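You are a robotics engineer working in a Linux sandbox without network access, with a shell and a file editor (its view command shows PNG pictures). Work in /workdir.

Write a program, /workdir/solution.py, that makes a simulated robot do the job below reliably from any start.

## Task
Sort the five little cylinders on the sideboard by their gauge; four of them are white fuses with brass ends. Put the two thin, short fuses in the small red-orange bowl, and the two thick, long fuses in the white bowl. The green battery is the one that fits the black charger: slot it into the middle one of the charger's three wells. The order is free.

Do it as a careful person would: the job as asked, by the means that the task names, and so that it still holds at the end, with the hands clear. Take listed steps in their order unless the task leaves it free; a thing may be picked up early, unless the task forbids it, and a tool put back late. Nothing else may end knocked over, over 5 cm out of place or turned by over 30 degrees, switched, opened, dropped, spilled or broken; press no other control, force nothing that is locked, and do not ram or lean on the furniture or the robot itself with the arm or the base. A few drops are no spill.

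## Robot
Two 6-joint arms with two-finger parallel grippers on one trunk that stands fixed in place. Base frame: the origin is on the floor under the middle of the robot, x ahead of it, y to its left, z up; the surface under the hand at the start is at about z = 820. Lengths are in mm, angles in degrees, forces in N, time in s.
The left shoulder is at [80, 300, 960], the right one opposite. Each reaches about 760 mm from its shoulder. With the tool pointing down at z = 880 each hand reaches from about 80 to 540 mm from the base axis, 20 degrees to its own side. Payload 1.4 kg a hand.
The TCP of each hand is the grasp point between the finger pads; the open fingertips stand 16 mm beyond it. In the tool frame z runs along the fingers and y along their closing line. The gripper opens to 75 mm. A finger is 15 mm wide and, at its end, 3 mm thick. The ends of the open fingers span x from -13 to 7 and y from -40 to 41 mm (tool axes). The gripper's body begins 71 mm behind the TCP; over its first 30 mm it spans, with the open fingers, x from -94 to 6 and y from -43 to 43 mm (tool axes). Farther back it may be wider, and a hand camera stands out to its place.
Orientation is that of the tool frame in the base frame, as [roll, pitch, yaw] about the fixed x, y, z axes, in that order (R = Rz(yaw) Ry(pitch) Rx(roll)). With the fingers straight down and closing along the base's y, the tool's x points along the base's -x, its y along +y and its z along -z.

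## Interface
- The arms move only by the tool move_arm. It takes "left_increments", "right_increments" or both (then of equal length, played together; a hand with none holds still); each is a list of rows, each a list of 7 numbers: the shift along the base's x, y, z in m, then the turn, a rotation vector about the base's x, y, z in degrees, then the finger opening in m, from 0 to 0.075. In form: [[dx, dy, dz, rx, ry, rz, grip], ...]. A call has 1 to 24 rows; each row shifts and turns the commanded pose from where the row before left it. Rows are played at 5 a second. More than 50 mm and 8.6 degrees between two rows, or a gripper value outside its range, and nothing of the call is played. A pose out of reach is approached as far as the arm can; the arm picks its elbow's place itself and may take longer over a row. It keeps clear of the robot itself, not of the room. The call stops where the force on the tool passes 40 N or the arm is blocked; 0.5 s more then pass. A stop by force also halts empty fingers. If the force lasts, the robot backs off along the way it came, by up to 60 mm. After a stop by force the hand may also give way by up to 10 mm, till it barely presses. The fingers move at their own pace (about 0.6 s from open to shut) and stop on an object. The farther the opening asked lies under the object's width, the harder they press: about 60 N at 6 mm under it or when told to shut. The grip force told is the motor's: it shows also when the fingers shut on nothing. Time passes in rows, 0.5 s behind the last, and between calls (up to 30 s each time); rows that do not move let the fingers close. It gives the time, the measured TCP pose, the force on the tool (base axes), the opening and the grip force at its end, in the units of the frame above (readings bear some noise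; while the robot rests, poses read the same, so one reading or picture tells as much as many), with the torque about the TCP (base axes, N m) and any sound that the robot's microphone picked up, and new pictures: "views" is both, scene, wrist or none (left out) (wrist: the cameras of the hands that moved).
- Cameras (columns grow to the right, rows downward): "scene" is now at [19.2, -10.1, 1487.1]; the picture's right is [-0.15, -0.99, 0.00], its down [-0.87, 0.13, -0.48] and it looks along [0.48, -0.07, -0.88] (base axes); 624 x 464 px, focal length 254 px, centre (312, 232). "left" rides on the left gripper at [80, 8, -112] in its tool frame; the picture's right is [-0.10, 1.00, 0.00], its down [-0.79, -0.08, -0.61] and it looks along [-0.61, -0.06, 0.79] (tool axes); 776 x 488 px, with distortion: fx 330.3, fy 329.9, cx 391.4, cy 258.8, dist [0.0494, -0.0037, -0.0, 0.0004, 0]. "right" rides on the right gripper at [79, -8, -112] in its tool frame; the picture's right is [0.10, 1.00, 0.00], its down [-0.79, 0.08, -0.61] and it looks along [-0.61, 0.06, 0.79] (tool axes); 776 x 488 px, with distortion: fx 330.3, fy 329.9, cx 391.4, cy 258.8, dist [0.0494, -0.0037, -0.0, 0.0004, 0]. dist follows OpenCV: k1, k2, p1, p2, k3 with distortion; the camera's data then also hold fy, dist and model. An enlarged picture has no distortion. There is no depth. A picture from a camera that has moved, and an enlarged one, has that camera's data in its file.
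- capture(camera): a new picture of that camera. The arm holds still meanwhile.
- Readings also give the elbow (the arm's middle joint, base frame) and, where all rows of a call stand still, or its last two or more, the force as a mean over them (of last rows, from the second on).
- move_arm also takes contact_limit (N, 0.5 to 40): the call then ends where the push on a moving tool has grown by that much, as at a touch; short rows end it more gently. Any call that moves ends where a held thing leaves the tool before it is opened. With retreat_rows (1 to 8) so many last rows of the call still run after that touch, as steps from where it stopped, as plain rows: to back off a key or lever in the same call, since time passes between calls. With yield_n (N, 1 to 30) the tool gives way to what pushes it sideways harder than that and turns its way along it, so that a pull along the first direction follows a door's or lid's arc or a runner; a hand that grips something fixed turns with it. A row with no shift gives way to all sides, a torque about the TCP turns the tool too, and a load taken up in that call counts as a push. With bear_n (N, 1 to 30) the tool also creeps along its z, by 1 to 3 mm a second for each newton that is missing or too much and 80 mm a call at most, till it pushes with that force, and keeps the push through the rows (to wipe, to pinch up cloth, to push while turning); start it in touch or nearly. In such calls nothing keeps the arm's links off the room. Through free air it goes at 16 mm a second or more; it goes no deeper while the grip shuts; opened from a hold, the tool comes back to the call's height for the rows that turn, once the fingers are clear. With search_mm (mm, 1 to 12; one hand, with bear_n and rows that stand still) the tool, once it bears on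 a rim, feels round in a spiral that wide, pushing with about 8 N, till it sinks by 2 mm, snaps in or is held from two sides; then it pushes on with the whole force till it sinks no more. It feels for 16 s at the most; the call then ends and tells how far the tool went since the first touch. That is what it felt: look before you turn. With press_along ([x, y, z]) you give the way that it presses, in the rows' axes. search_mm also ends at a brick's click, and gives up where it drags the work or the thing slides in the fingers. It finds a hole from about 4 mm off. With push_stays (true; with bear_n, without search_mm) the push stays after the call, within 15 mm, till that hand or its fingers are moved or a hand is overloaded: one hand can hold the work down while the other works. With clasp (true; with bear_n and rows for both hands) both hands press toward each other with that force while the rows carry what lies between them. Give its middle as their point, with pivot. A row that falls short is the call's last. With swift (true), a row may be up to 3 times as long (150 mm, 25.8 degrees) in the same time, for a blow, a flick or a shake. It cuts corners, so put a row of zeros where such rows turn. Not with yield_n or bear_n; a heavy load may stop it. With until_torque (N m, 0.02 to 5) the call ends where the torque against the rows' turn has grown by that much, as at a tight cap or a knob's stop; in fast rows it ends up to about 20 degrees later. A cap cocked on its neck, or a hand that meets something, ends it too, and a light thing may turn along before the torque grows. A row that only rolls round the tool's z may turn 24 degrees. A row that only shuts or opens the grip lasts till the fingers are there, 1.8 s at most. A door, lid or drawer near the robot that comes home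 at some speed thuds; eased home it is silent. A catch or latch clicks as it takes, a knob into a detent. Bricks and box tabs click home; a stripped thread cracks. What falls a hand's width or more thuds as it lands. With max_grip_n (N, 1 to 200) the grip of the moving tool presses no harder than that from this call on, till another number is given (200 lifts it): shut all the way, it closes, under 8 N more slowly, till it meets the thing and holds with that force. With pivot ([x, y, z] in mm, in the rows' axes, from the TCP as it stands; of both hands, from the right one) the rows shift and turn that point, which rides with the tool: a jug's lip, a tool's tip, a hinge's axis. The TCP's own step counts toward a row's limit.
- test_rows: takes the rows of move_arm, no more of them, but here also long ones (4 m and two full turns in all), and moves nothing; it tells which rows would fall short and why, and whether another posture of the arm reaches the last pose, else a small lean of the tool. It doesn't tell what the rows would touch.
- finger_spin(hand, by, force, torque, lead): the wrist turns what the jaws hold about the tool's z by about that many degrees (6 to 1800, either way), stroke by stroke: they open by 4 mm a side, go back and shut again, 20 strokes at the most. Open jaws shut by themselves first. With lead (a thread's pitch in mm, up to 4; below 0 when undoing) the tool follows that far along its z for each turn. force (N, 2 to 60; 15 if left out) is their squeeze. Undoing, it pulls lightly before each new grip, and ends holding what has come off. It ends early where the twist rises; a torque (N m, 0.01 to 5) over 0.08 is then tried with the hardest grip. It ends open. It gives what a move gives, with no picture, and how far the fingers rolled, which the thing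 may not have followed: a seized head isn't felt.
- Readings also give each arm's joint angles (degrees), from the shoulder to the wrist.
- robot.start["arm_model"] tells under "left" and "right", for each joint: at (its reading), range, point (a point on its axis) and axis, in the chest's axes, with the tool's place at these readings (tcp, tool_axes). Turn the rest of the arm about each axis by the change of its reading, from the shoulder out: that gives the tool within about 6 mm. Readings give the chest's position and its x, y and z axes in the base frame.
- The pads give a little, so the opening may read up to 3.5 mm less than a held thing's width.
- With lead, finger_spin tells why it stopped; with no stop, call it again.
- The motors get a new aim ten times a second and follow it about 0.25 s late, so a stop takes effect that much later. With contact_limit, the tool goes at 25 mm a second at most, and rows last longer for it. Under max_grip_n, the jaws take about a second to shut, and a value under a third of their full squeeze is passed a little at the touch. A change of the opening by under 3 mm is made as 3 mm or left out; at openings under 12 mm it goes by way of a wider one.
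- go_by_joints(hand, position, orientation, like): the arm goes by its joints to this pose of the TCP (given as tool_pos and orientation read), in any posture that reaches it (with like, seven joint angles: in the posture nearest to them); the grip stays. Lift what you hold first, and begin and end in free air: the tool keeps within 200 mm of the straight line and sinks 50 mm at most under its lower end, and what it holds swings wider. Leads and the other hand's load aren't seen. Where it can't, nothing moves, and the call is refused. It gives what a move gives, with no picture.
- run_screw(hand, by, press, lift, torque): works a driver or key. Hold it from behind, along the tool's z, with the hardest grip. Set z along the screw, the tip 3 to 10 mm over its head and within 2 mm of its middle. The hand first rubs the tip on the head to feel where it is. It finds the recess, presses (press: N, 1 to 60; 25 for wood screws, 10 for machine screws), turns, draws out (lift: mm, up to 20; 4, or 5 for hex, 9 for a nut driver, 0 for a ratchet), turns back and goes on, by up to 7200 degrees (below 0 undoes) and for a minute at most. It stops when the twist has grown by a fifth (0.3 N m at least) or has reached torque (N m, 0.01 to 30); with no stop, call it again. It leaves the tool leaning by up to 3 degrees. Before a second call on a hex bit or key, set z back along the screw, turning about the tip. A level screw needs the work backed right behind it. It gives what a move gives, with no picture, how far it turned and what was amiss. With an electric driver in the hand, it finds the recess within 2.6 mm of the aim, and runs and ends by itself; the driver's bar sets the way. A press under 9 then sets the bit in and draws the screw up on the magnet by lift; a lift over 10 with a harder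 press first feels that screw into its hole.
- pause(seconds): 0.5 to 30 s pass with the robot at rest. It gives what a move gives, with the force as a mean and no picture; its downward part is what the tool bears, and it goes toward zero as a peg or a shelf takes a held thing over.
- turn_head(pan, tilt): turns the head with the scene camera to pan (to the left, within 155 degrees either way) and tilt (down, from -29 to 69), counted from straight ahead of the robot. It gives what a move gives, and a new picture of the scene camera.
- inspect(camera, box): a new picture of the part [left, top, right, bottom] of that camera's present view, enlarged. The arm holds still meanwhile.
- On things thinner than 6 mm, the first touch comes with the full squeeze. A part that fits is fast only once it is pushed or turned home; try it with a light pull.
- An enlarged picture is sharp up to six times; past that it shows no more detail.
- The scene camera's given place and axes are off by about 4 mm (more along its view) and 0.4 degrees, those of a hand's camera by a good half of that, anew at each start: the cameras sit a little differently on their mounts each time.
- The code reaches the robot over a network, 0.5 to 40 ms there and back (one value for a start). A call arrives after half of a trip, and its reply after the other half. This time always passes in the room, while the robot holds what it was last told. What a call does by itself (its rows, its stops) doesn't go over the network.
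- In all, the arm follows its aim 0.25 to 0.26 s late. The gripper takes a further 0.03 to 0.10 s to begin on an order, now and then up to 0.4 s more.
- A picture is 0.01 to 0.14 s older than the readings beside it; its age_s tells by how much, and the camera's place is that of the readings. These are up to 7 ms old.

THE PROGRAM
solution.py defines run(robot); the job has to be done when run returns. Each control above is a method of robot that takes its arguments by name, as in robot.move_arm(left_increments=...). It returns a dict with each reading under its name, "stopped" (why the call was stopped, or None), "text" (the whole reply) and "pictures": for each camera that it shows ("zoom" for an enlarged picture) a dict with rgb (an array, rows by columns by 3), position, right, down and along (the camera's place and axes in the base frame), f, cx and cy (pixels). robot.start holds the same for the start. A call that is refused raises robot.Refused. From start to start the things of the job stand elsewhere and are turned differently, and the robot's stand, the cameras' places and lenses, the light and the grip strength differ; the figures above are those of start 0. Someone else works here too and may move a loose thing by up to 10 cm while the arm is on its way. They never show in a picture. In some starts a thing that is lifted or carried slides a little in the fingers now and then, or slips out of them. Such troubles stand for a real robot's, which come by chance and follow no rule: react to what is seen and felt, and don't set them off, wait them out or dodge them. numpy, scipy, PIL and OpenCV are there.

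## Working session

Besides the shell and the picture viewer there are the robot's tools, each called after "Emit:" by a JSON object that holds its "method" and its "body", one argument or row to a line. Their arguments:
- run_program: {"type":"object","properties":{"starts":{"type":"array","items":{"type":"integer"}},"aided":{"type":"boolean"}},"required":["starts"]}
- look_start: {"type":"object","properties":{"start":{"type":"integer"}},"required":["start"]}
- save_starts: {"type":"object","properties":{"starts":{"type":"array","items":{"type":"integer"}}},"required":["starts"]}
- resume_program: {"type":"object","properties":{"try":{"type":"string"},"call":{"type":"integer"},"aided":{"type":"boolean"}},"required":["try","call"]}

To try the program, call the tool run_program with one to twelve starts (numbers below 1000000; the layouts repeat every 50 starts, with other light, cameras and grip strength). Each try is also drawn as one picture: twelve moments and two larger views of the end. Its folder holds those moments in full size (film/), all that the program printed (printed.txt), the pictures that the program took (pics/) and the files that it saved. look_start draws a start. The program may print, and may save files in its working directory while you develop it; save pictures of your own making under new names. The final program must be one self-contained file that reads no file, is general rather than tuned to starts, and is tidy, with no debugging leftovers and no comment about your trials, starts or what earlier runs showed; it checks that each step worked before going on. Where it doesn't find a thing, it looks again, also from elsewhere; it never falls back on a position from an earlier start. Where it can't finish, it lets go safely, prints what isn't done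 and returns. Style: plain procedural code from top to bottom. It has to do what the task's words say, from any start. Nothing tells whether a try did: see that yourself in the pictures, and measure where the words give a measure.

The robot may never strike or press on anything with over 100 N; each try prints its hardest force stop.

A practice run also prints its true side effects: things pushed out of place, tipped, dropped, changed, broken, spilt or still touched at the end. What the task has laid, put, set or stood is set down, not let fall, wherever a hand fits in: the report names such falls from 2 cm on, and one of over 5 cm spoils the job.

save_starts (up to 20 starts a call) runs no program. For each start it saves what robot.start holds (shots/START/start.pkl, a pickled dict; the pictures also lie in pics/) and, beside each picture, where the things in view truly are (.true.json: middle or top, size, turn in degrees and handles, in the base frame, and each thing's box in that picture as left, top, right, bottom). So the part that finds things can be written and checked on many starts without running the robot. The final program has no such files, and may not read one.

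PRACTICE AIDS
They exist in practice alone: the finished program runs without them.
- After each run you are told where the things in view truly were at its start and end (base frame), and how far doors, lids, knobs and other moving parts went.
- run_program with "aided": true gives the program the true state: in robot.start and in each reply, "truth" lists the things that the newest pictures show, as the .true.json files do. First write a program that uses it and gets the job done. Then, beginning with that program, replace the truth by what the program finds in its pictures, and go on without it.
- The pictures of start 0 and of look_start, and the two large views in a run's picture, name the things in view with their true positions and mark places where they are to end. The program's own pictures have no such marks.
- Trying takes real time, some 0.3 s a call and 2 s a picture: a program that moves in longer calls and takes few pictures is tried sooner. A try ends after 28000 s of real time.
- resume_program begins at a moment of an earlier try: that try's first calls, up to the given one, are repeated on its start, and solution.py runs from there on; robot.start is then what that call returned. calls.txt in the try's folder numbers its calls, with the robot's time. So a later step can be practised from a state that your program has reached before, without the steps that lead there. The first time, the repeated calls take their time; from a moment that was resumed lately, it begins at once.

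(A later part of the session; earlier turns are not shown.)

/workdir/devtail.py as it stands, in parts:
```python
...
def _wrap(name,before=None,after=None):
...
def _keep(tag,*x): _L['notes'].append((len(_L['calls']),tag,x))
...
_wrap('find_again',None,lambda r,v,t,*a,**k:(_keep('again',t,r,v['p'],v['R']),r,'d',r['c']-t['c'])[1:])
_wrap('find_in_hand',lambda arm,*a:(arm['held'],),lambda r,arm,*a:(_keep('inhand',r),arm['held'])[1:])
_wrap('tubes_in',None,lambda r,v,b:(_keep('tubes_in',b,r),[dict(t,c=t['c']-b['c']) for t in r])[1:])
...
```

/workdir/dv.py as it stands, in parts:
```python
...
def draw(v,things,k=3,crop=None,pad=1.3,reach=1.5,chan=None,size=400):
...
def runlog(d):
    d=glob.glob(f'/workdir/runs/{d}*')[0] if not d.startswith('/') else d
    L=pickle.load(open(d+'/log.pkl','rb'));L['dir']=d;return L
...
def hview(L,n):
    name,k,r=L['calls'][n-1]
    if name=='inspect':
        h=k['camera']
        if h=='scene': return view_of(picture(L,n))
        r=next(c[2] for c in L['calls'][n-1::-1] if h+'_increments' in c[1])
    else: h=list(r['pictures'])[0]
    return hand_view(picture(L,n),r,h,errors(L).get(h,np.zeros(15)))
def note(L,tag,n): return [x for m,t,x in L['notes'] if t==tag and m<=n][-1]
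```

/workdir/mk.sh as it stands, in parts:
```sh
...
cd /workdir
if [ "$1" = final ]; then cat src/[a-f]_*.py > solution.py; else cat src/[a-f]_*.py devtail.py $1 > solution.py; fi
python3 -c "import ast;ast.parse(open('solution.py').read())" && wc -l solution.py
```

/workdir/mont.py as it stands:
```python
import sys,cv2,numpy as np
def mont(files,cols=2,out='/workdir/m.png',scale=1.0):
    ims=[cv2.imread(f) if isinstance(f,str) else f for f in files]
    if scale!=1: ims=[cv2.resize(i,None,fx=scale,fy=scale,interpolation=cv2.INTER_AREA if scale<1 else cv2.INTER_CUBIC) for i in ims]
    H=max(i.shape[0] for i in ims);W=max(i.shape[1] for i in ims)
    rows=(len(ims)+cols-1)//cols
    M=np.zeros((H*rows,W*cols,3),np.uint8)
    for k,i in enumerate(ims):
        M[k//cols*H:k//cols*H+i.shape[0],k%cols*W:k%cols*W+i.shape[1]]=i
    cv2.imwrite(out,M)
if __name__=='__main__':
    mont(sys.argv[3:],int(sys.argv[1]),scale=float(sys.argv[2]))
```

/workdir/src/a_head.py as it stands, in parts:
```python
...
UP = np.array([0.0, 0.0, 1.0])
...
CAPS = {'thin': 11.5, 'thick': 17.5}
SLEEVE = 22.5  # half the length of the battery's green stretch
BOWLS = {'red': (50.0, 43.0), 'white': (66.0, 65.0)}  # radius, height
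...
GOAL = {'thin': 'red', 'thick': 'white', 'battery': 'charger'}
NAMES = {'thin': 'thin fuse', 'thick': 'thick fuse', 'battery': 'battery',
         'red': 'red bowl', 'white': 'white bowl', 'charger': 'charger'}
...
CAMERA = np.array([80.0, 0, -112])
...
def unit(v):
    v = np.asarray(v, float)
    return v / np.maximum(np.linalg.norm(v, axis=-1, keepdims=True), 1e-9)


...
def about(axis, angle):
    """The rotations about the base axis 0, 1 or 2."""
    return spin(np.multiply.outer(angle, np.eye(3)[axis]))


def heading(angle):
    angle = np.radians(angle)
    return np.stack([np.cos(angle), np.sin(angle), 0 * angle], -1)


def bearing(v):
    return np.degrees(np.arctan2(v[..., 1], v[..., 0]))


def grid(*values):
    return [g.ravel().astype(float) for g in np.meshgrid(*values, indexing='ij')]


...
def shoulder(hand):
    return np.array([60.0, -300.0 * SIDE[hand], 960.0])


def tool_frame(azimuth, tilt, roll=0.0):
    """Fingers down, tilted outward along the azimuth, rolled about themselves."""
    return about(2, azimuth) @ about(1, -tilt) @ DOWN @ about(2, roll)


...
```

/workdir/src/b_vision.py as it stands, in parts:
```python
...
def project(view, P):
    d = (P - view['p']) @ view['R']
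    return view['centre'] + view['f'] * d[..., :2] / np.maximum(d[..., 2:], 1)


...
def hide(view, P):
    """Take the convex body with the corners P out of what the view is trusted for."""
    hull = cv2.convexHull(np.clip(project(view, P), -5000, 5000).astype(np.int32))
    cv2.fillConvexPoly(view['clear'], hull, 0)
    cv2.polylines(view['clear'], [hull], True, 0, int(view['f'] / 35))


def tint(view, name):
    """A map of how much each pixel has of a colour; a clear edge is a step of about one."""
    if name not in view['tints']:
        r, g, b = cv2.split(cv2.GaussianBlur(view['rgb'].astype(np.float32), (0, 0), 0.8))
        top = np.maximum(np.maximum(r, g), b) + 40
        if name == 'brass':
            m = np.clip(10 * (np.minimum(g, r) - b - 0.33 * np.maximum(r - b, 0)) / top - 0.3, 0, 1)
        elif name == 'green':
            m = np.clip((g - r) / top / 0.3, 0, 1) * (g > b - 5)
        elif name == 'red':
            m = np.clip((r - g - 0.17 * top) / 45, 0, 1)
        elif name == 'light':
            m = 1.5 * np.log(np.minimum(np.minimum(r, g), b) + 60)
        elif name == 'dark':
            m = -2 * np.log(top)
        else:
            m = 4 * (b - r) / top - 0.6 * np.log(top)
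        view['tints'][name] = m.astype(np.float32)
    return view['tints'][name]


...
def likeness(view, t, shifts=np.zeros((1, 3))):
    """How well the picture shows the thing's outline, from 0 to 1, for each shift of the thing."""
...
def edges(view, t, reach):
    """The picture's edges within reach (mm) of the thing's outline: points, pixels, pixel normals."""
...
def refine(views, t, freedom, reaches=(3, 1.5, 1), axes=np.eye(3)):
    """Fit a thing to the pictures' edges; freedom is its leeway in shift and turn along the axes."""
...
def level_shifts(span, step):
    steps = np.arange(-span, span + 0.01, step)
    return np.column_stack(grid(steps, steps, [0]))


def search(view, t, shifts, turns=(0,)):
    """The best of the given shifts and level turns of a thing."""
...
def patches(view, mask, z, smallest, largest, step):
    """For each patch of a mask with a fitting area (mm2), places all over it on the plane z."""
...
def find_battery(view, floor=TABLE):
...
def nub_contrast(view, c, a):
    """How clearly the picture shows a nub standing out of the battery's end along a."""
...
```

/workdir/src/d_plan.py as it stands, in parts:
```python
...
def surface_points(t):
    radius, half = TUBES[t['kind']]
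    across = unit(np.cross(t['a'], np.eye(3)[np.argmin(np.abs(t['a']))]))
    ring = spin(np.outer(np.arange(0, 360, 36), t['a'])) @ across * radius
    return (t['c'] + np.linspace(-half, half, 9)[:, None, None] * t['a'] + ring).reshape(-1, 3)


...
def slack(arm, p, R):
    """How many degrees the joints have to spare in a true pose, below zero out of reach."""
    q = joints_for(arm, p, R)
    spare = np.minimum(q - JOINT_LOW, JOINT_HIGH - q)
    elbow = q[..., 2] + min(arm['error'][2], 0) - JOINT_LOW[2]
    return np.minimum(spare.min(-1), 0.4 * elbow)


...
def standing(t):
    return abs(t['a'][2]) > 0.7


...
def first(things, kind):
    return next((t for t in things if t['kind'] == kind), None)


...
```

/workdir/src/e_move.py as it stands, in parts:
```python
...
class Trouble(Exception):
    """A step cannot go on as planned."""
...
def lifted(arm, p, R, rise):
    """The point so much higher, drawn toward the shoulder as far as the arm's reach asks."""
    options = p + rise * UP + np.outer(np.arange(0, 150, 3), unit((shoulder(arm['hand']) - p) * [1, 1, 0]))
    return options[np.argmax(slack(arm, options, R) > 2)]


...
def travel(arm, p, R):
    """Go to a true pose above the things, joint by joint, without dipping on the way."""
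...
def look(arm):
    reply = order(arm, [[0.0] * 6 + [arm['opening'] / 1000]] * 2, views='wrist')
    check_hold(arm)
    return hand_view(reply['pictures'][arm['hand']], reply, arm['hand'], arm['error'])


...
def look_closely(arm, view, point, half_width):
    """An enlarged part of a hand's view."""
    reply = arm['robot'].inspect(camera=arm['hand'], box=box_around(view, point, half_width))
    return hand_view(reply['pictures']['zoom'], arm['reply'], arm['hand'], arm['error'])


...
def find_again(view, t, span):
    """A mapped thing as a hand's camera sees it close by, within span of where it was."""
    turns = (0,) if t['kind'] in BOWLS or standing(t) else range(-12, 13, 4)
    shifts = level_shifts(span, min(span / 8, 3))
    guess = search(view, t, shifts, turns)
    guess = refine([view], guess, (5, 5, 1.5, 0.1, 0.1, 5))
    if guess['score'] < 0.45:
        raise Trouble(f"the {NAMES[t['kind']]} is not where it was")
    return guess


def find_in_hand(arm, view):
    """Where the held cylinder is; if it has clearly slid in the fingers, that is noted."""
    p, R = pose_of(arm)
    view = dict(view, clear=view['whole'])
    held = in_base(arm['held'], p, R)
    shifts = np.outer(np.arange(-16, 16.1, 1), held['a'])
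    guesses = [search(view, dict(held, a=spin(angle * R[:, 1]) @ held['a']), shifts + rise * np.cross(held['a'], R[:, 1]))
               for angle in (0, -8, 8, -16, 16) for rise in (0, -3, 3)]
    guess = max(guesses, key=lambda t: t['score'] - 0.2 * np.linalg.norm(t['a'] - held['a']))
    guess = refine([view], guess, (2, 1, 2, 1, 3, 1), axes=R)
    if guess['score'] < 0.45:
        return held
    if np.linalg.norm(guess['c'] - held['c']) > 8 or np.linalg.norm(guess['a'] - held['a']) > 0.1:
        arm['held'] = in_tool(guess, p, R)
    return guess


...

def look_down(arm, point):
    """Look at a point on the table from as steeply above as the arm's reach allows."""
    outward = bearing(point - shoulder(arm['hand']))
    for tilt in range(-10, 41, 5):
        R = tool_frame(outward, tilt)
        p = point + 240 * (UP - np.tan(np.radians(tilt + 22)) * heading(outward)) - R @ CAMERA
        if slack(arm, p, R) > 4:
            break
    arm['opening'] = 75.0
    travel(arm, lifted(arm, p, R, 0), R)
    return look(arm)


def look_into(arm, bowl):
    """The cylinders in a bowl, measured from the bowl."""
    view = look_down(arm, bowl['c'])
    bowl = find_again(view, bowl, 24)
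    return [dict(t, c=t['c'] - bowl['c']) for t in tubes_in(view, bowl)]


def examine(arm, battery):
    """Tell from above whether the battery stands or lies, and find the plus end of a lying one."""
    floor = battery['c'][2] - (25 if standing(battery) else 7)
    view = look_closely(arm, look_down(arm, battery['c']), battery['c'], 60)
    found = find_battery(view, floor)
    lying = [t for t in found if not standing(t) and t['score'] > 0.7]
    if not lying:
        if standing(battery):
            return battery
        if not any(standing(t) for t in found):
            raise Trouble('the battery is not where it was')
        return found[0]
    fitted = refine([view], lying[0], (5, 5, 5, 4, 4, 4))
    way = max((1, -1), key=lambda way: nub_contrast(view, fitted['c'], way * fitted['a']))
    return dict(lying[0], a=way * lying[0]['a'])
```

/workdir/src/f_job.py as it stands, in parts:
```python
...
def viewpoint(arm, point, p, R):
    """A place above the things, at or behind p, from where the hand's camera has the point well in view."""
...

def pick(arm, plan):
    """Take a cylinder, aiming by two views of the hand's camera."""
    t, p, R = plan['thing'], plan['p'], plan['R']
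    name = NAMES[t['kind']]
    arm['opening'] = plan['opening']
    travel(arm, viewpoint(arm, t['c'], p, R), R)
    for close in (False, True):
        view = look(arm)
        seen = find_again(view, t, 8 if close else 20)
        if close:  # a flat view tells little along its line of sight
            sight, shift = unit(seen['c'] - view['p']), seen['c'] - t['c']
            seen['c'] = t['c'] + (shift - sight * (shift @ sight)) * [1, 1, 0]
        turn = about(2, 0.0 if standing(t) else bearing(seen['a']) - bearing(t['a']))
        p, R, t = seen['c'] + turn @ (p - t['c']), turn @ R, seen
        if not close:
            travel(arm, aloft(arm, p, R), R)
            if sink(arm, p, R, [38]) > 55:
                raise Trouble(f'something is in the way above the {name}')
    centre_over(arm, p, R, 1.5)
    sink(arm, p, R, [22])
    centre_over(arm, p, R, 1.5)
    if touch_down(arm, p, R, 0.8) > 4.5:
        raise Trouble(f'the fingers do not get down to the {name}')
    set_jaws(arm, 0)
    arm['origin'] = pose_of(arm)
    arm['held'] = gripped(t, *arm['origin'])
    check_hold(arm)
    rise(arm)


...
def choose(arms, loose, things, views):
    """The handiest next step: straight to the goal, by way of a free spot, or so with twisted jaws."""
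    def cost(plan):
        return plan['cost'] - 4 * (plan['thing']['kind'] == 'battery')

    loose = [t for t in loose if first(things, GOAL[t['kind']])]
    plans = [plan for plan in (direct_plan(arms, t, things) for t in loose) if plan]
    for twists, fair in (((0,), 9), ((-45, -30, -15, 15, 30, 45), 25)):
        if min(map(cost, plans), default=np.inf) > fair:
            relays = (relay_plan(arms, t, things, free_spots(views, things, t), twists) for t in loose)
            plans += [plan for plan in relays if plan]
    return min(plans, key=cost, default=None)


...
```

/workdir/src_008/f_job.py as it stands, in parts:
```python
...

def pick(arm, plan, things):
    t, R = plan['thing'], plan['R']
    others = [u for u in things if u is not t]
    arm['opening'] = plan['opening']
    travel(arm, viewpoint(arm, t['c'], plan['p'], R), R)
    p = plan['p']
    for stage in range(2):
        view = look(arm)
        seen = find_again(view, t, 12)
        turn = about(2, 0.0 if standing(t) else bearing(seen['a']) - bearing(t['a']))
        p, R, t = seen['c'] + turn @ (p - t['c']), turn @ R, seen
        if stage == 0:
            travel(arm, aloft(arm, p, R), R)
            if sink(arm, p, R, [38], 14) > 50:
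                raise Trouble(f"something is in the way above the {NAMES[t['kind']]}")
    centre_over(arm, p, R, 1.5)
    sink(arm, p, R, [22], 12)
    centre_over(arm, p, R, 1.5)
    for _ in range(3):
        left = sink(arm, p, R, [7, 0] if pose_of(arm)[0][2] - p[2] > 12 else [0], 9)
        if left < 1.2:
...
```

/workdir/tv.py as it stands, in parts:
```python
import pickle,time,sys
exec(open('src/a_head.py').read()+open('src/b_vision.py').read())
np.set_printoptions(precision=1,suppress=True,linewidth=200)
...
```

View /workdir/m.png

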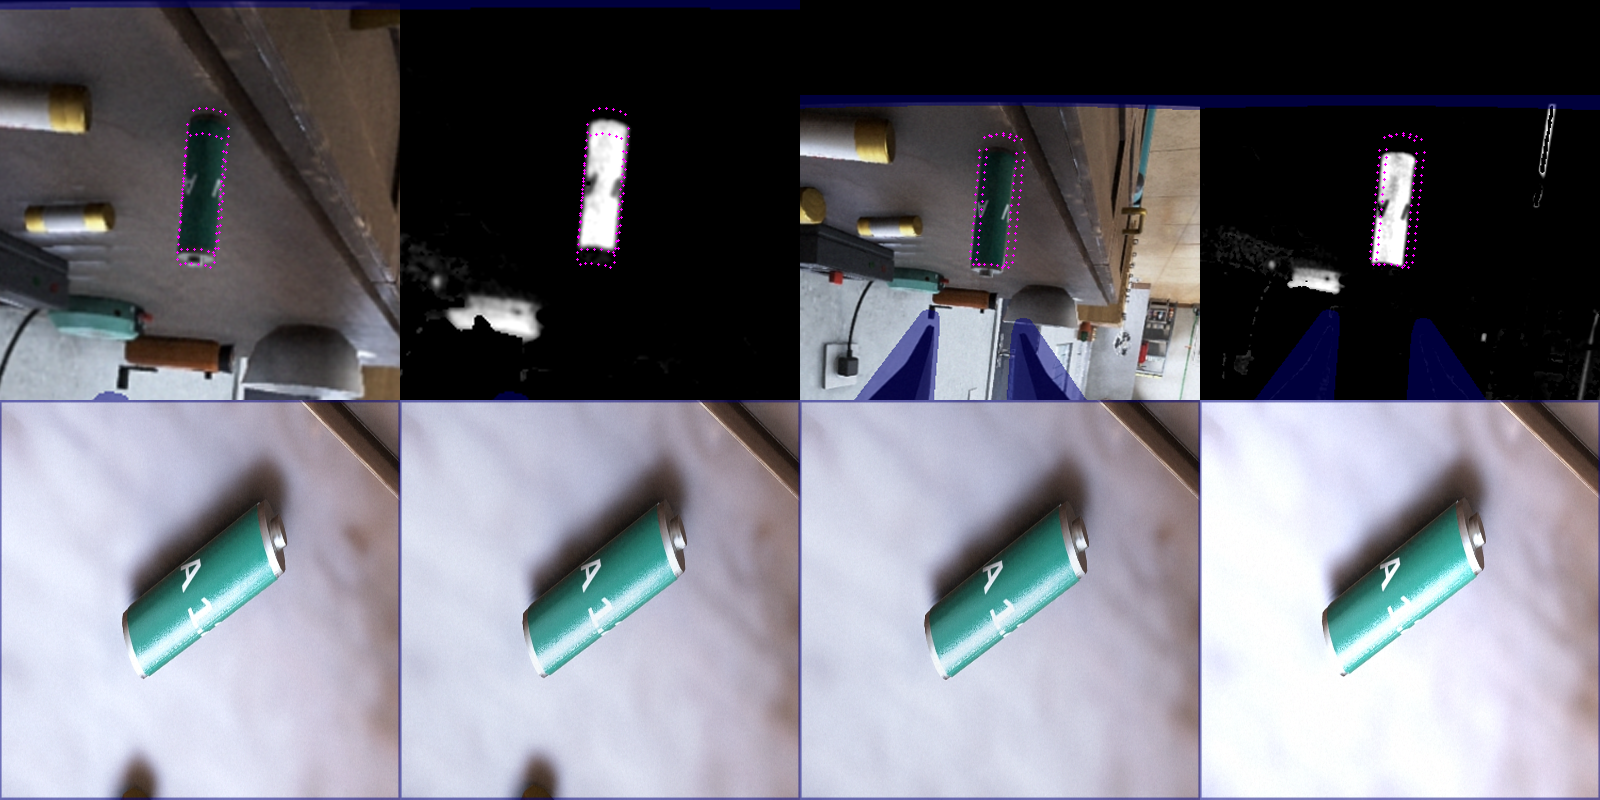

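```bash
cd /workdir && cat > q.py <<'EOF'
from dv import *
L=runlog('013_start14')
ims=[]
for n in (90,97,226,240):
    v=hview(L,n)
    mask = cv2.GaussianBlur(tint(v, 'green'), (0, 0), 1.5) > 0.4
    print(n,[len(p) for p in patches(v,mask,827,0,1e9,2)],[ (t['c'],t['a'],round(t['score'],2)) for t in find_battery(v)], v['p'],v['f'])
    count, labels, stats, middles = cv2.connectedComponentsWithStats(mask.astype(np.uint8) & v['clear'])
    print(stats[1:,4]*(240/v['f'])**2)
    b=[t for t in note(L,'survey',n)[0] if t['kind']=='battery'][0]
    g=search(v,b,level_shifts(10,1),range(-8,9,4));g=refine([v],g,(10,10,.1,.1,.1,20),(4,2,1));print(g)
    ims+=[draw(v,[g],crop=g,pad=1.4),draw(v,[g],crop=g,pad=1.4,chan='green')]
    if n==90:
        q=project(v,g['c']+np.outer(np.arange(-9,9.1,1),np.cross(UP,g['a']))+12*g['a'])
        print([tuple(cv2.GaussianBlur(v['rgb'],(0,0),2)[int(y),int(x)].tolist()) for x,y in q])
mont(ims,4)
EOF
python3 q.py
```

```text
90 [153, 4, 54] [(array([ 483.8, -101.3,  827. ]), array([-0.9,  0.5,  0. ]), np.float64(0.65))] [ 349.7 -175.  1071.4] 1807.3
[301.7   1.4  58.9]
{'kind': 'battery', 'c': array([ 483.8, -101.3,  827. ]), 'a': array([-0.9,  0.5,  0. ]), 'score': np.float64(0.6481427279385653)}
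[(199, 202, 224), (111, 178, 176), (110, 205, 202), (159, 227, 233), (198, 241, 248), (186, 237, 245), (113, 203, 205), (76, 180, 176), (58, 164, 155), (60, 160, 151), (54, 151, 141), (47, 138, 127), (42, 126, 114), (38, 113, 102), (34, 98, 87), (31, 77, 68), (31, 58, 51), (35, 36, 33), (28, 24, 22)]
97 [156, 4, 52] [(array([ 483.8, -101.4,  827. ]), array([-0.9,  0.5,  0. ]), np.float64(0.58))] [ 348.1 -176.9 1069.4] 1809.7
[296.5   1.5  56. ]
{'kind': 'battery', 'c': array([ 483.8, -101.4,  827. ]), 'a': array([-0.9,  0.5,  0. ]), 'score': np.float64(0.5779115069996227)}
226 [153, 2, 56] [(array([ 483.5, -101. ,  827. ]), array([-0.9,  0.5,  0. ]), np.float64(0.59))] [ 348.3 -175.6 1069.4] 1809.7
[296.5   1.5  56. ]
{'kind': 'battery', 'c': array([ 483.6, -101. ,  827. ]), 'a': array([-0.9,  0.5,  0. ]), 'score': np.float64(0.5930977734652433)}
240 [216, 4] [(array([ 483.6, -101.4,  827. ]), array([-0.9,  0.5,  0. ]), np.float64(0.86))] [ 347.  -177.  1067.6] 1797.9
[392.2   1.5]
{'kind': 'battery', 'c': array([ 483.6, -101.4,  827. ]), 'a': array([-0.9,  0.5,  0. ]), 'score': np.float64(0.8616779500787909)}
```

View /workdir/m.png

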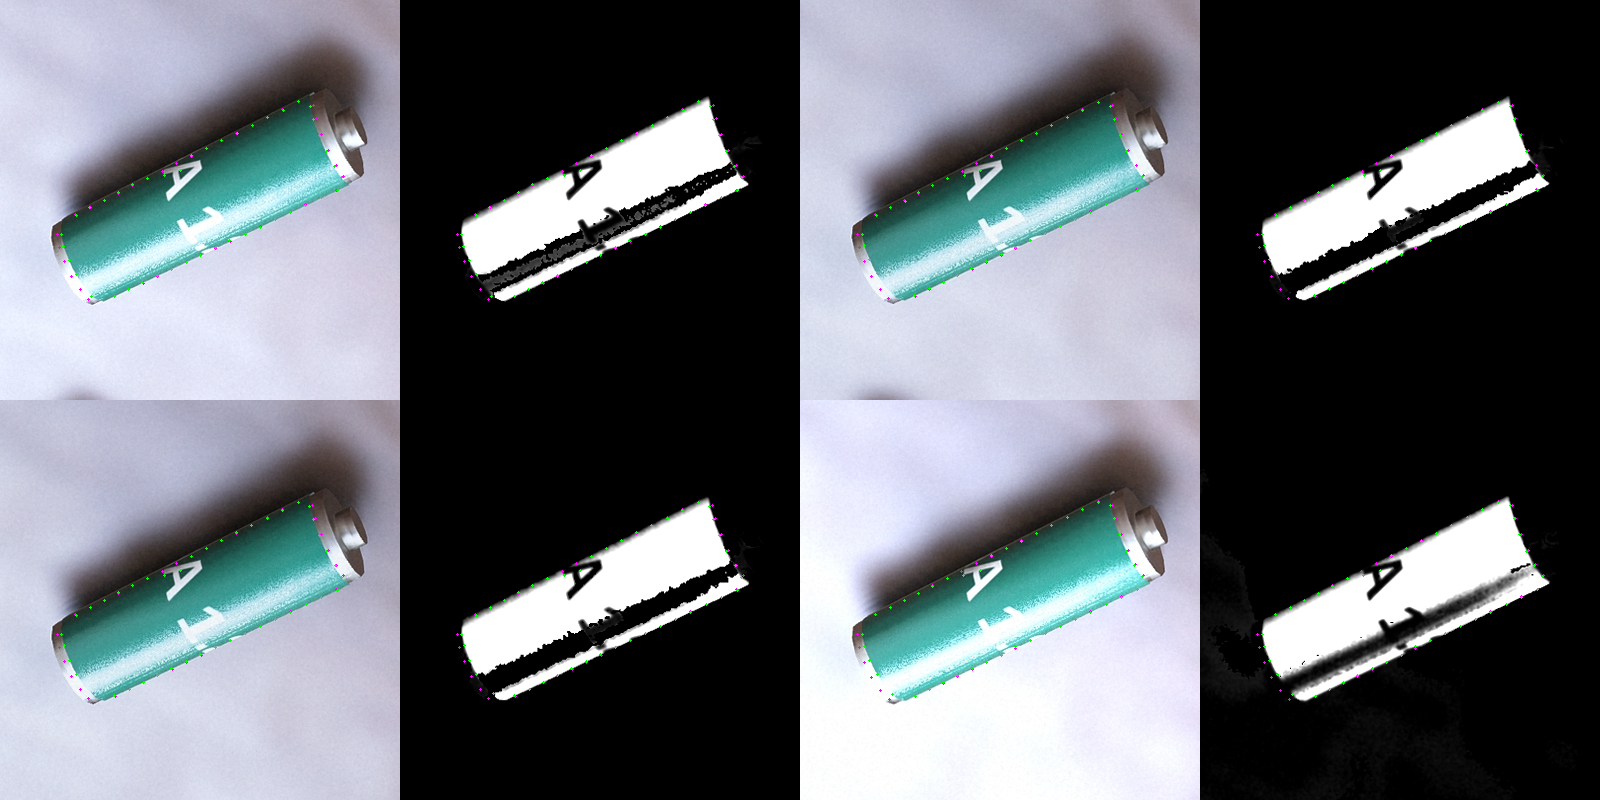

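```bash
cd /workdir && python3 - <<'EOF'
import re
p='src/b_vision.py' if 'def tint' in open('src/b_vision.py').read() else 'src/a_head.py'
s=open(p).read()
s=s.replace("m = np.clip((g - r) / top / 0.3, 0, 1) * (g > b - 5)","m = np.clip((g - r) / top / 0.3, 0, 1) * (b - g < 0.4 * (g - r) + 2)")
open(p,'w').write(s);print(p)
EOF
cat > q.py <<'EOF'
import dv
from dv import *
L=runlog('013_start14')
for n in (90,97,226,240):
    v=hview(L,n)
    b=find_battery(v)[0];print(n,b['score'])
    for S in (21.5,21.75,22,22.25,22.5):
        dv.SLEEVE=S
        g=refine([v],b,(10,10,20,2,2,20),(2,1,.7,.5))
        P,px,N=edges(v,g,.7);r=np.sum((project(v,P)-px)*N,1)
        print('  ',S,g['c'],round(g['score'],2),'sides',np.median(r[:-12]).round(2),'ends',np.median(r[-12:]).round(2))
    dv.SLEEVE=22.5
EOF
python3 q.py; cat sb.py | head -40
```

```text
src/b_vision.py
90 0.9314292560924183
   21.5 [ 481.7 -102.2  830.4] 0.94 sides 0.55 ends -0.13
   21.75 [ 482.9 -101.6  828.4] 0.94 sides 0.2 ends -0.15
   22 [ 484.  -101.   826.3] 0.93 sides -0.14 ends -0.05
   22.25 [ 485.1 -100.4  824.3] 0.93 sides -0.48 ends 0.06
   22.5 [486.2 -99.8 822.3] 0.92 sides -0.83 ends 0.21
97 0.9267497496171431
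   21.5 [ 481.7 -102.2  830.2] 0.94 sides 0.56 ends -0.19
   21.75 [ 482.8 -101.6  828.2] 0.93 sides 0.22 ends -0.13
   22 [ 483.9 -101.   826.3] 0.92 sides -0.17 ends -0.04
   22.25 [ 485.  -100.4  824.3] 0.91 sides -0.51 ends 0.08
   22.5 [486.  -99.8 822.5] 0.9 sides -0.86 ends 0.4
226 0.9357199235395952
   21.5 [ 481.5 -101.9  830.3] 0.93 sides 0.47 ends -0.17
   21.75 [ 482.6 -101.3  828.3] 0.92 sides 0.12 ends -0.12
   22 [ 483.7 -100.7  826.3] 0.92 sides -0.21 ends -0.09
   22.25 [ 484.8 -100.1  824.3] 0.91 sides -0.54 ends 0.0
   22.5 [485.8 -99.5 822.5] 0.9 sides -0.83 ends 0.21
240 0.8619826923717152
   21.5 [ 481.5 -102.2  830.1] 0.87 sides 0.6 ends -0.13
   21.75 [ 482.7 -101.6  828.1] 0.86 sides 0.25 ends -0.11
   22 [ 483.8 -101.   826.1] 0.85 sides -0.12 ends -0.12
   22.25 [ 484.9 -100.4  824.2] 0.84 sides -0.51 ends -0.02
   22.5 [485.9 -99.8 822.4] 0.83 sides -0.82 ends 0.13
from dv import *
def cases(L):
    out=[]
    for n,tag,x in L['notes']:
        if tag=='battery':
            ns=[m for m in range(n-3,n+1) if L['calls'][m-1][0]=='inspect']
            out.append((n,ns,x[0],x[1]))
    return out
def truth(L,n,name):
    for t in L['calls'][n-1][2].get('truth',[]):
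        if name in t['name']: return t
if __name__=='__main__':
  ims=[]
  for s,N in ((1,64),(1,70),(2,69),(4,72)):
    L=runlog(f'011_start{s}')
    for n,ns,b,ch in cases(L):
        if n!=N: continue
        for m in ns:
            v=hview(L,m);hide(v,surface_points(b))
            w,_=aim_finely(v,[ch],ch['c'],np.repeat([4.0,0.5],3),(6,4,2,1))
            print(s,m,w['p']-v['p'],spin_of(w['R']@v['R'].T),'%.2f'%likeness(w,ch)[0],truth(L,m,'recharge'))
            w['rgb']=(255*(w['rgb']/255.)**0.6).astype(np.uint8);w['clear']=w['whole']
            ims.append(draw(w,[ch,b],k=0.85,reach=0))
  mont(ims,2)
```

```bash
cd /workdir && sed -i 's/^SLEEVE = 22.5 /SLEEVE = 22.0 /' src/a_head.py && cat > sp.py <<'EOF'
from dv import *
def again3(view,t,span):
    shifts=level_shifts(span,min(span/8,3))
    shifts=(shifts[:,None]+np.outer(np.arange(-6,6.1,1.5),UP)).reshape(-1,3)
    sc=likeness(view,t,shifts)-0.0003*np.sum(shifts**2,1)
    g=dict(t,c=t['c']+shifts[np.argmax(sc)])
    return g,refine([view],g,(8,8,5,.1,.1,5))
for d in sorted(glob.glob('runs/01[13]_start*')):
    L=runlog('/workdir/'+d)
    ag=[(n,x) for n,tag,x in L['notes'] if tag=='again' and x[0]['kind']=='battery' and standing(x[0])]
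    for (n1,x1),(n2,x2) in zip(ag[::2],ag[1::2]):
        t=x1[0];v1,v2=hview(L,n1),hview(L,n2)
        g1,r1=again3(v1,t,20);g2,r2=again3(v2,dict(t,c=r1['c']),8)
        s=unit((t['c']-v2['p'])*[1,1,0]);A=np.array([s,np.cross(UP,s),UP])
        print(d[5:],n1,'elev %.0f'%np.degrees(np.arcsin(unit(t['c']-v2['p'])[2])),'old',A@(x1[1]['c']-t['c']),A@(x2[1]['c']-t['c']),'| new',A@(g1['c']-t['c']),A@(r1['c']-t['c']),'%.2f'%r1['score'],A@(r2['c']-t['c']),'%.2f'%r2['score'])
EOF
python3 sp.py
```

```text
011_start1 44 elev -18 old [-3.9 -0.9 -0. ] [-4.1 -2.9 -0. ] | new [ 2.2 -1.1 -3. ] [ 1.7 -1.1 -2.5] 1.00 [ 0.3 -3.  -2.8] 0.98
011_start2 44 elev -18 old [-2.6 -2.5  0.3] [-2.7 -1.2  0.3] | new [ 1.8 -1.8  0. ] [ 0.9 -2.5 -0.4] 1.00 [ 1.6 -1.3 -2.8] 0.99
011_start2 159 elev -28 old [-3.   1.8 -0.5] [-3.1  1.2 -0.5] | new [-1.9  1.6 -1.5] [-0.9  1.8 -2. ] 1.00 [-0.3  1.2 -3.1] 1.00
011_start3 43 elev -17 old [-9.2 -0.1 -0.2] [-9.2  0.1 -0.2] | new [ 4.8 -1.3 -3. ] [ 5.4 -0.6 -3.8] 0.74 [12.1 -0.1 -5. ] 0.81
011_start4 45 elev -20 old [ 9.  -1.4  0.2] [8.9 0.9 0.2] | new [ 2.1 -1.3  1.5] [ 2.8 -1.4  2.2] 1.00 [4.1 0.8 0.9] 1.00
011_start4 185 elev -18 old [ 8.7 -1.  -0.4] [ 8.6 -3.9 -0.4] | new [ 3.5 -0.4  1.5] [ 3.5 -0.9  1.1] 0.97 [ 6.3 -3.8 -0.9] 0.96
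011_start4 331 elev -20 old [10.5 -2.3 -0.1] [10.3  1.4 -0.1] | new [ 1.7 -1.9  1.5] [ 2.  -2.3  2.6] 0.99 [3.9 1.2 0.9] 0.97
011_start4 437 elev -16 old [-15.5   4.4  -0.7] [-15.5   1.3  -0.7] | new [-5.9  3.9 -6. ] [-3.9  4.  -6.7] 0.94 [-0.7  1.4 -5.4] 0.97
011_start5 45 elev -18 old [ 2.1 -3.   0.1] [ 2.1 -0.9  0.1] | new [ 0.  -3.5  0. ] [-0.7 -3.   1. ] 0.97 [-1.  -0.8  2. ] 0.96
011_start6 45 elev -19 old [ 1.5 -1.5 -0.5] [ 1.5  0.9 -0.5] | new [ 1.9 -1.6  0. ] [ 1.5 -1.5 -0.6] 0.97 [ 1.3  0.9 -1.1] 0.95
011_start7 44 elev -19 old [ 0.6 -3.4 -0.3] [ 0.6 -3.9 -0.3] | new [ 0.4 -3.5  0. ] [-0.6 -3.3 -0. ] 0.97 [-2.1 -3.9  0. ] 0.96
011_start8 44 elev -18 old [-2.6 -0.1 -0.5] [-2.7 -0.8 -0.5] | new [ 3.5  0.6 -3. ] [ 2.3 -0.2 -2.2] 0.98 [ 0.3 -1.  -1.5] 0.97
013_start10 44 elev -19 old [ 1.7 -2.  -0.3] [ 1.3 -0.3 -0.3] | new [-2.  -1.5  1.5] [-2.  -2.   0.9] 0.97 [-0.7 -0.3 -0.5] 0.96
013_start11 44 elev -18 old [-0.  -1.5 -0.1] [-0.  -0.9 -0.1] | new [-1.9 -1.6  0. ] [ 0.8 -1.5 -0.9] 0.97 [ 2.8 -1.  -1.4] 0.95
013_start12 45 elev -18 old [ 2.6 -2.3 -0.5] [ 2.4 -1.5 -0.5] | new [ 1.7 -1.8 -1.5] [ 2.  -2.3 -0.3] 1.00 [ 2.2 -1.5 -1.1] 1.00
013_start13 44 elev -18 old [-6.6 -0.8  0.5] [-7.6 -0.3  0.5] | new [ 3.5 -0.5 -3. ] [ 2.5 -0.7 -3.7] 0.97 [ 1.5 -0.4 -3.1] 0.95
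013_start14 75 elev -16 old [-17.6   1.4  -0.6] [-16.6  -1.2  -0.6] | new [ 0.   0.  -4.5] [-0.2  0.5 -5.2] 0.96 [ 0.6 -1.3 -3.3] 0.95
013_start15 43 elev -16 old [-5.8  0.3  0.1] [-6.3 -0.5  0.1] | new [ 3.5 -0.4 -3. ] [ 2.6  0.2 -3.5] 0.98 [ 3.8 -0.5 -2.9] 0.98
013_start16 44 elev -18 old [-0.  -4.  -0.4] [ 0.1 -4.2 -0.4] | new [ 3.8 -3.3 -1.5] [ 1.4 -4.1 -1.1] 0.94 [-1.8 -4.2  0.6] 0.92
013_start17 44 elev -18 old [-0.5 -1.2  0.1] [-0.7 -1.1  0.1] | new [-2.  -1.5  1.5] [-2.3 -1.3  0.6] 0.97 [-1.8 -1.1 -0.6] 0.97
013_start18 44 elev -19 old [ 2.8 -1.2 -0.3] [ 2.5 -0.9 -0.3] | new [-1.4 -2.1  1.5] [-0.5 -1.2  0.7] 0.96 [ 0.2 -0.9 -0.4] 0.96
013_start19 100 elev -18 old [ 2.3 -0.8 -0.5] [ 2.7 -0.6 -0.5] | new [-2.  -1.4  1.5] [-2.6 -0.8  1. ] 0.98 [-0.5 -0.6  1.8] 0.97
013_start20 45 elev -18 old [ 4.4 -0.8 -0.3] [ 4.4  0.6 -0.3] | new [ 3.5 -0.1  0. ] [ 4.3 -0.9 -0.5] 0.95 [ 6.9  0.6 -1.1] 0.94
013_start9 44 elev -17 old [-2.7 -0.5 -0.1] [-2.6 -0.3 -0.1] | new [ 0.   0.  -1.5] [ 1.1 -0.4 -2.1] 0.96 [ 3.3 -0.3 -2.9] 0.96
```

```bash
cd /workdir && cat > q.py <<'EOF'
from dv import *
exec(open('sp.py').read().split('for d in')[0])
ims=[]
for d,ns in (('011_start3',(43,46)),('013_start16',(44,47))):
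  L=runlog(d)
  ag=[(n,x) for n,tag,x in L['notes'] if tag=='again' and x[0]['kind']=='battery' and standing(x[0])]
  t=ag[0][1][0]
  for n,x in ag[:2]:
    v=hview(L,n);g,r=again3(v,t,20)
    ims+=[draw(v,[r],crop=r,pad=1.6),draw(v,[r],crop=r,pad=1.6,chan='green')]
mont(ims,4)
EOF
python3 q.py
```

```text
(no output)
```

View /workdir/m.png

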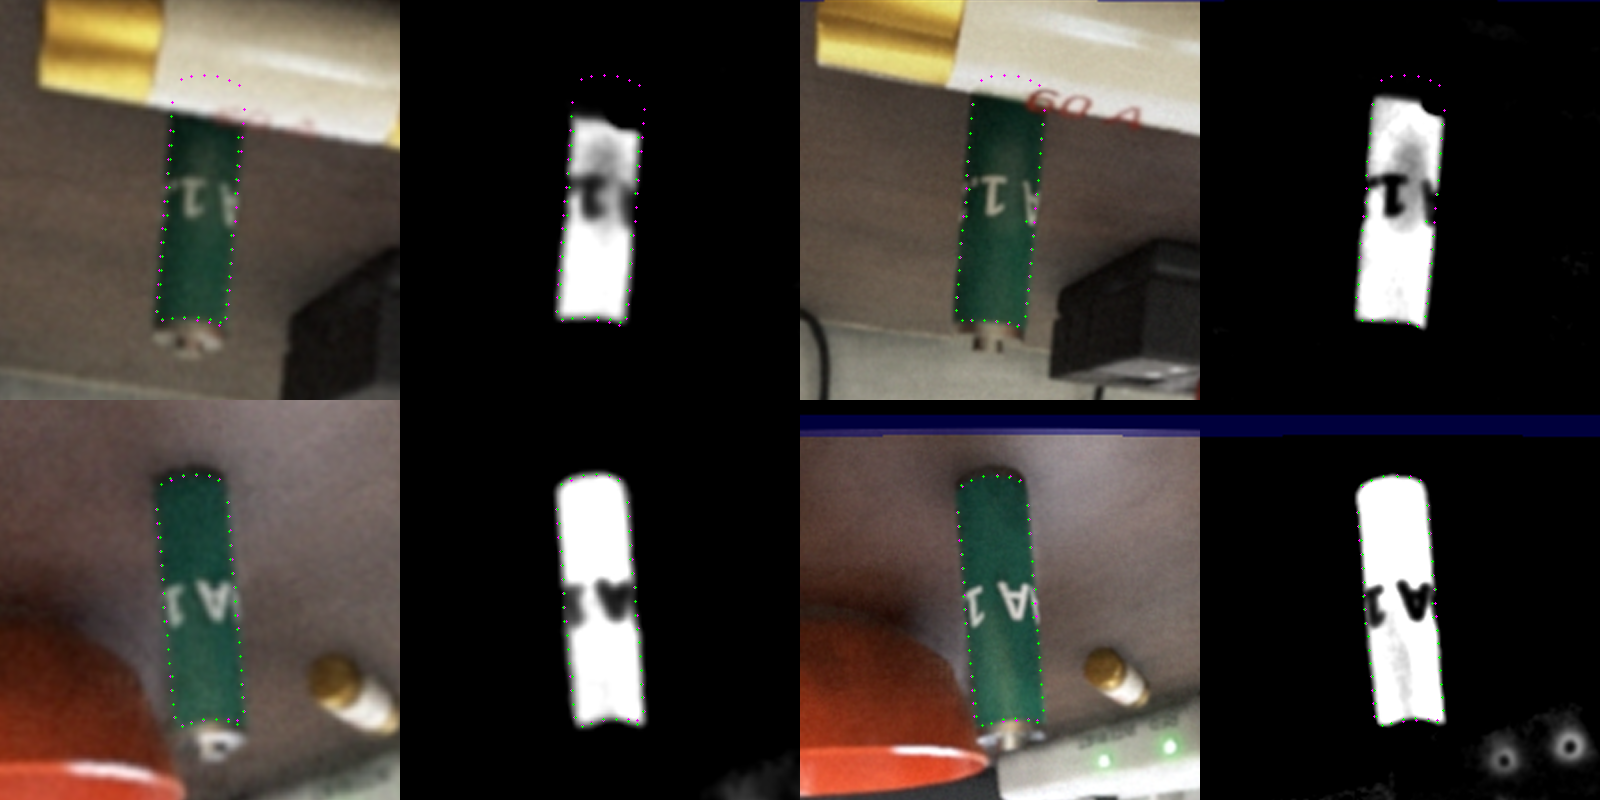

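```bash
cd /workdir && python3 - <<'EOF'
p='src/e_move.py';s=open(p).read()
s=s.replace('''def find_in_hand(arm, view):''','''def find_standing(view, battery, span, things):
    """The standing battery from its side, where only its size in the picture tells how far away it is."""
    for t in things:
        if t['kind'] in CAPS and 0 < (t['c'] - view['p']) @ view['R'][:, 2] < (battery['c'] - view['p']) @ view['R'][:, 2]:
            hide(view, surface_points(t))
    steps = np.arange(-90, 91, 2.5)
    shifts = np.column_stack(grid(steps, steps, np.arange(-6, 6.1, 1.5)))
    merit = likeness(view, battery, shifts) - 0.005 * np.minimum(np.linalg.norm(shifts, axis=1), 15)
    guess = refine([view], dict(battery, c=battery['c'] + shifts[np.argmax(merit)]), (6, 6, 5, 0.1, 0.1, 0.1))
    if guess['score'] < 0.6 or np.linalg.norm(guess['c'] - battery['c']) > span:
        raise Trouble('the battery is not where it was')
    return guess


def find_in_hand(arm, view):''')
old=s[s.index('def look_down'):s.index('def look_into')]
new='''def look_down(arm, point, swing=0):
    """Look at a point on the table from as steeply above as the arm's reach allows."""
    outward = bearing(point - shoulder(arm['hand'])) + swing
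    for tilt in range(-10, 41, 5):
        R = tool_frame(outward, tilt)
        p = point + 240 * (UP - np.tan(np.radians(tilt + 22)) * heading(outward)) - R @ CAMERA
        if slack(arm, p, R) > 4:
            break
    arm['opening'] = 75.0
    travel(arm, lifted(arm, p, R, 0), R)
    return look(arm)


'''
s=s.replace(old,new)
old=s[s.index('def examine'):]
new='''def examine(arm, battery):
    """Tell from above whether the battery stands or lies, and find the plus end of a lying one."""
    floor = battery['c'][2] - (25 if standing(battery) else 7)
    for swing in (0, 35, -35):
        view = look_closely(arm, look_down(arm, battery['c'], swing), battery['c'], 60)
        seen = max(find_battery(view, floor), key=lambda t: t['score'], default=None)
        if seen and seen['score'] > 0.7 and not standing(seen):
            fitted = refine([view], seen, (5, 5, 5, 4, 4, 4))
            way = max((1, -1), key=lambda way: nub_contrast(view, fitted['c'], way * fitted['a']))
            return dict(seen, a=way * seen['a'])
        if standing(battery):
            return battery
        if seen and seen['score'] > 0.7:
            return seen
    return dict(battery, unclear=True)
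'''
s=s.replace(old,new)
open(p,'w').write(s)

p='src/f_job.py';s=open(p).read()
old=s[s.index('def pick'):s.index("        turn = about(2, 0.0 if standing(t)")]
new='''def pick(arm, plan, things):
    """Take a cylinder, aiming by two views of the hand's camera."""
    t, p, R = plan['thing'], plan['p'], plan['R']
    name = NAMES[t['kind']]
    arm['opening'] = plan['opening']
    travel(arm, viewpoint(arm, t['c'], p, R), R)
    for close in (False, True):
        view = look(arm)
        seen = find_standing(view, t, 20, things) if standing(t) else find_again(view, t, 8 if close else 20)
        if close and not standing(t):  # the view tells little along its line of sight
            sight, shift = unit(seen['c'] - view['p']), seen['c'] - t['c']
            seen['c'] = t['c'] + (shift - sight * (shift @ sight)) * [1, 1, 0]
'''
s=s.replace(old,new)
s=s.replace("    pick(arm, plan)\n","    pick(arm, plan, things)\n")
s=s.replace("    loose = [t for t in loose if first(things, GOAL[t['kind']])]\n","    loose = [t for t in loose if first(things, GOAL[t['kind']]) and not t.get('unclear')]\n")
open(p,'w').write(s)
p='src/e_move.py';s=open(p).read()
s=s.replace("turns = (0,) if t['kind'] in BOWLS or standing(t) else range(-12, 13, 4)","turns = (0,) if t['kind'] in BOWLS else range(-12, 13, 4)")
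open(p,'w').write(s)
p='devtail.py';s=open(p).read()
s=s.replace("_wrap('find_in_hand',","_wrap('find_standing',None,lambda r,v,t,*a,**k:(_keep('again',t,r,v['p'],v['R']),r,'d',r['c']-t['c'])[1:])\n_wrap('find_in_hand',")
open(p,'w').write(s)
EOF
grep -n "SLEEVE" src/*.py; cat > sp.py <<'EOF'
from dv import *
for d in sorted(glob.glob('runs/01[13]_start*')):
    L=runlog('/workdir/'+d)
    ag=[(n,x) for n,tag,x in L['notes'] if tag=='again' and x[0]['kind']=='battery' and standing(x[0])]
    for (n1,x1),(n2,x2) in zip(ag[::2],ag[1::2]):
        t=x1[0];v1,v2=hview(L,n1),hview(L,n2);th=note(L,'survey',n1)[0]
        t0=time.time()
        try:
          r1=find_standing(v1,t,20,th);r2=find_standing(v2,r1,20,th)
        except Trouble as e: print(d,n1,e);continue
        s=unit((t['c']-v2['p'])*[1,1,0]);A=np.array([s,np.cross(UP,s),UP])
        print(d[5:],n1,A@(r1['c']-t['c']),'%.2f'%r1['score'],A@(r2['c']-t['c']),'%.2f'%r2['score'],'%.1fs'%(time.time()-t0))
EOF
python3 sp.py
```

```text
src/a_head.py:22:SLEEVE = 22.0  # half the length of the battery's green stretch
src/b_vision.py:133:        start = CHARGER_TOP + 3 - t['c'][2] if sunk else -SLEEVE
src/b_vision.py:134:        return [('green', *tube_outline(eye, t, start, SLEEVE, (None if sunk else 'band', 'band'), 16))]
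src/b_vision.py:325:    sight = unit(c + SLEEVE * a - view['p'])
src/b_vision.py:327:    along = along + SLEEVE + 6 * max(sight @ a, 0)
011_start1 44 [ 1.8 -1.1 -2.6] 1.00 [ 0.3 -3.  -2.8] 0.98 1.2s
011_start2 44 [ 1.  -2.5 -0.5] 1.00 [ 1.8 -1.3 -2.9] 0.99 1.0s
011_start2 159 [-1.1  1.8 -1.9] 1.00 [-0.4  1.2 -3. ] 1.00 1.1s
011_start3 43 [ 3.  -0.5 -3.1] 0.94 [ 5.9 -0.1 -3.7] 0.96 1.1s
011_start4 45 [ 2.6 -1.4  2.3] 1.00 [4.1 0.8 0.9] 1.00 1.0s
011_start4 185 [ 3.5 -0.9  1.1] 0.97 [ 6.  -3.8 -0.8] 0.96 1.0s
011_start4 331 [ 1.9 -2.3  2.7] 0.99 [3.9 1.2 0.9] 0.97 1.0s
011_start4 437 [-4.5  4.  -6.5] 0.94 [-1.3  1.4 -5.2] 0.97 1.1s
011_start5 45 [-0.5 -3.   1. ] 0.97 [-1.2 -0.8  2.1] 0.96 1.0s
011_start6 45 [ 1.6 -1.5 -0.6] 0.97 [ 1.3  0.9 -1.1] 0.95 1.0s
011_start7 44 [-0.3 -3.3 -0.1] 0.97 [-1.6 -3.9 -0.2] 0.96 1.0s
011_start8 44 [-0.1 -0.2 -1.4] 0.98 [-0.1 -1.  -1.3] 0.97 1.1s
013_start10 44 [-2.  -2.   0.9] 0.97 [-1.3 -0.3 -0.2] 0.96 1.1s
013_start11 44 [ 0.2 -1.5 -0.6] 0.97 [ 3.1 -1.  -1.5] 0.95 1.1s
013_start12 45 [ 1.6 -2.3 -0.1] 1.00 [ 2.1 -1.5 -1.1] 1.00 1.1s
013_start13 44 [-1.  -0.8 -2.5] 0.97 [ 1.6 -0.4 -3.1] 0.95 1.1s
013_start14 75 [-0.1  0.5 -5.2] 0.96 [ 1.1 -1.3 -3.5] 0.95 1.2s
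013_start15 43 [ 2.9  0.2 -3.6] 0.98 [ 4.7 -0.5 -3.2] 0.98 1.0s
013_start16 44 [-0.6 -4.  -0.3] 0.94 [-1.1 -4.2  0.3] 0.92 1.1s
013_start17 44 [-2.2 -1.3  0.6] 0.97 [-1.7 -1.1 -0.6] 0.97 1.0s
013_start18 44 [-0.7 -1.2  0.8] 0.96 [ 0.3 -0.9 -0.5] 0.96 1.0s
013_start19 100 [-0.8 -0.8  0.4] 0.98 [-0.4 -0.6  1.8] 0.97 1.0s
013_start20 45 [ 1.8 -0.9  0.3] 0.95 [ 6.4  0.6 -0.9] 0.94 1.0s
013_start9 44 [ 0.8 -0.4 -2. ] 0.96 [ 3.  -0.3 -2.8] 0.96 0.9s
```

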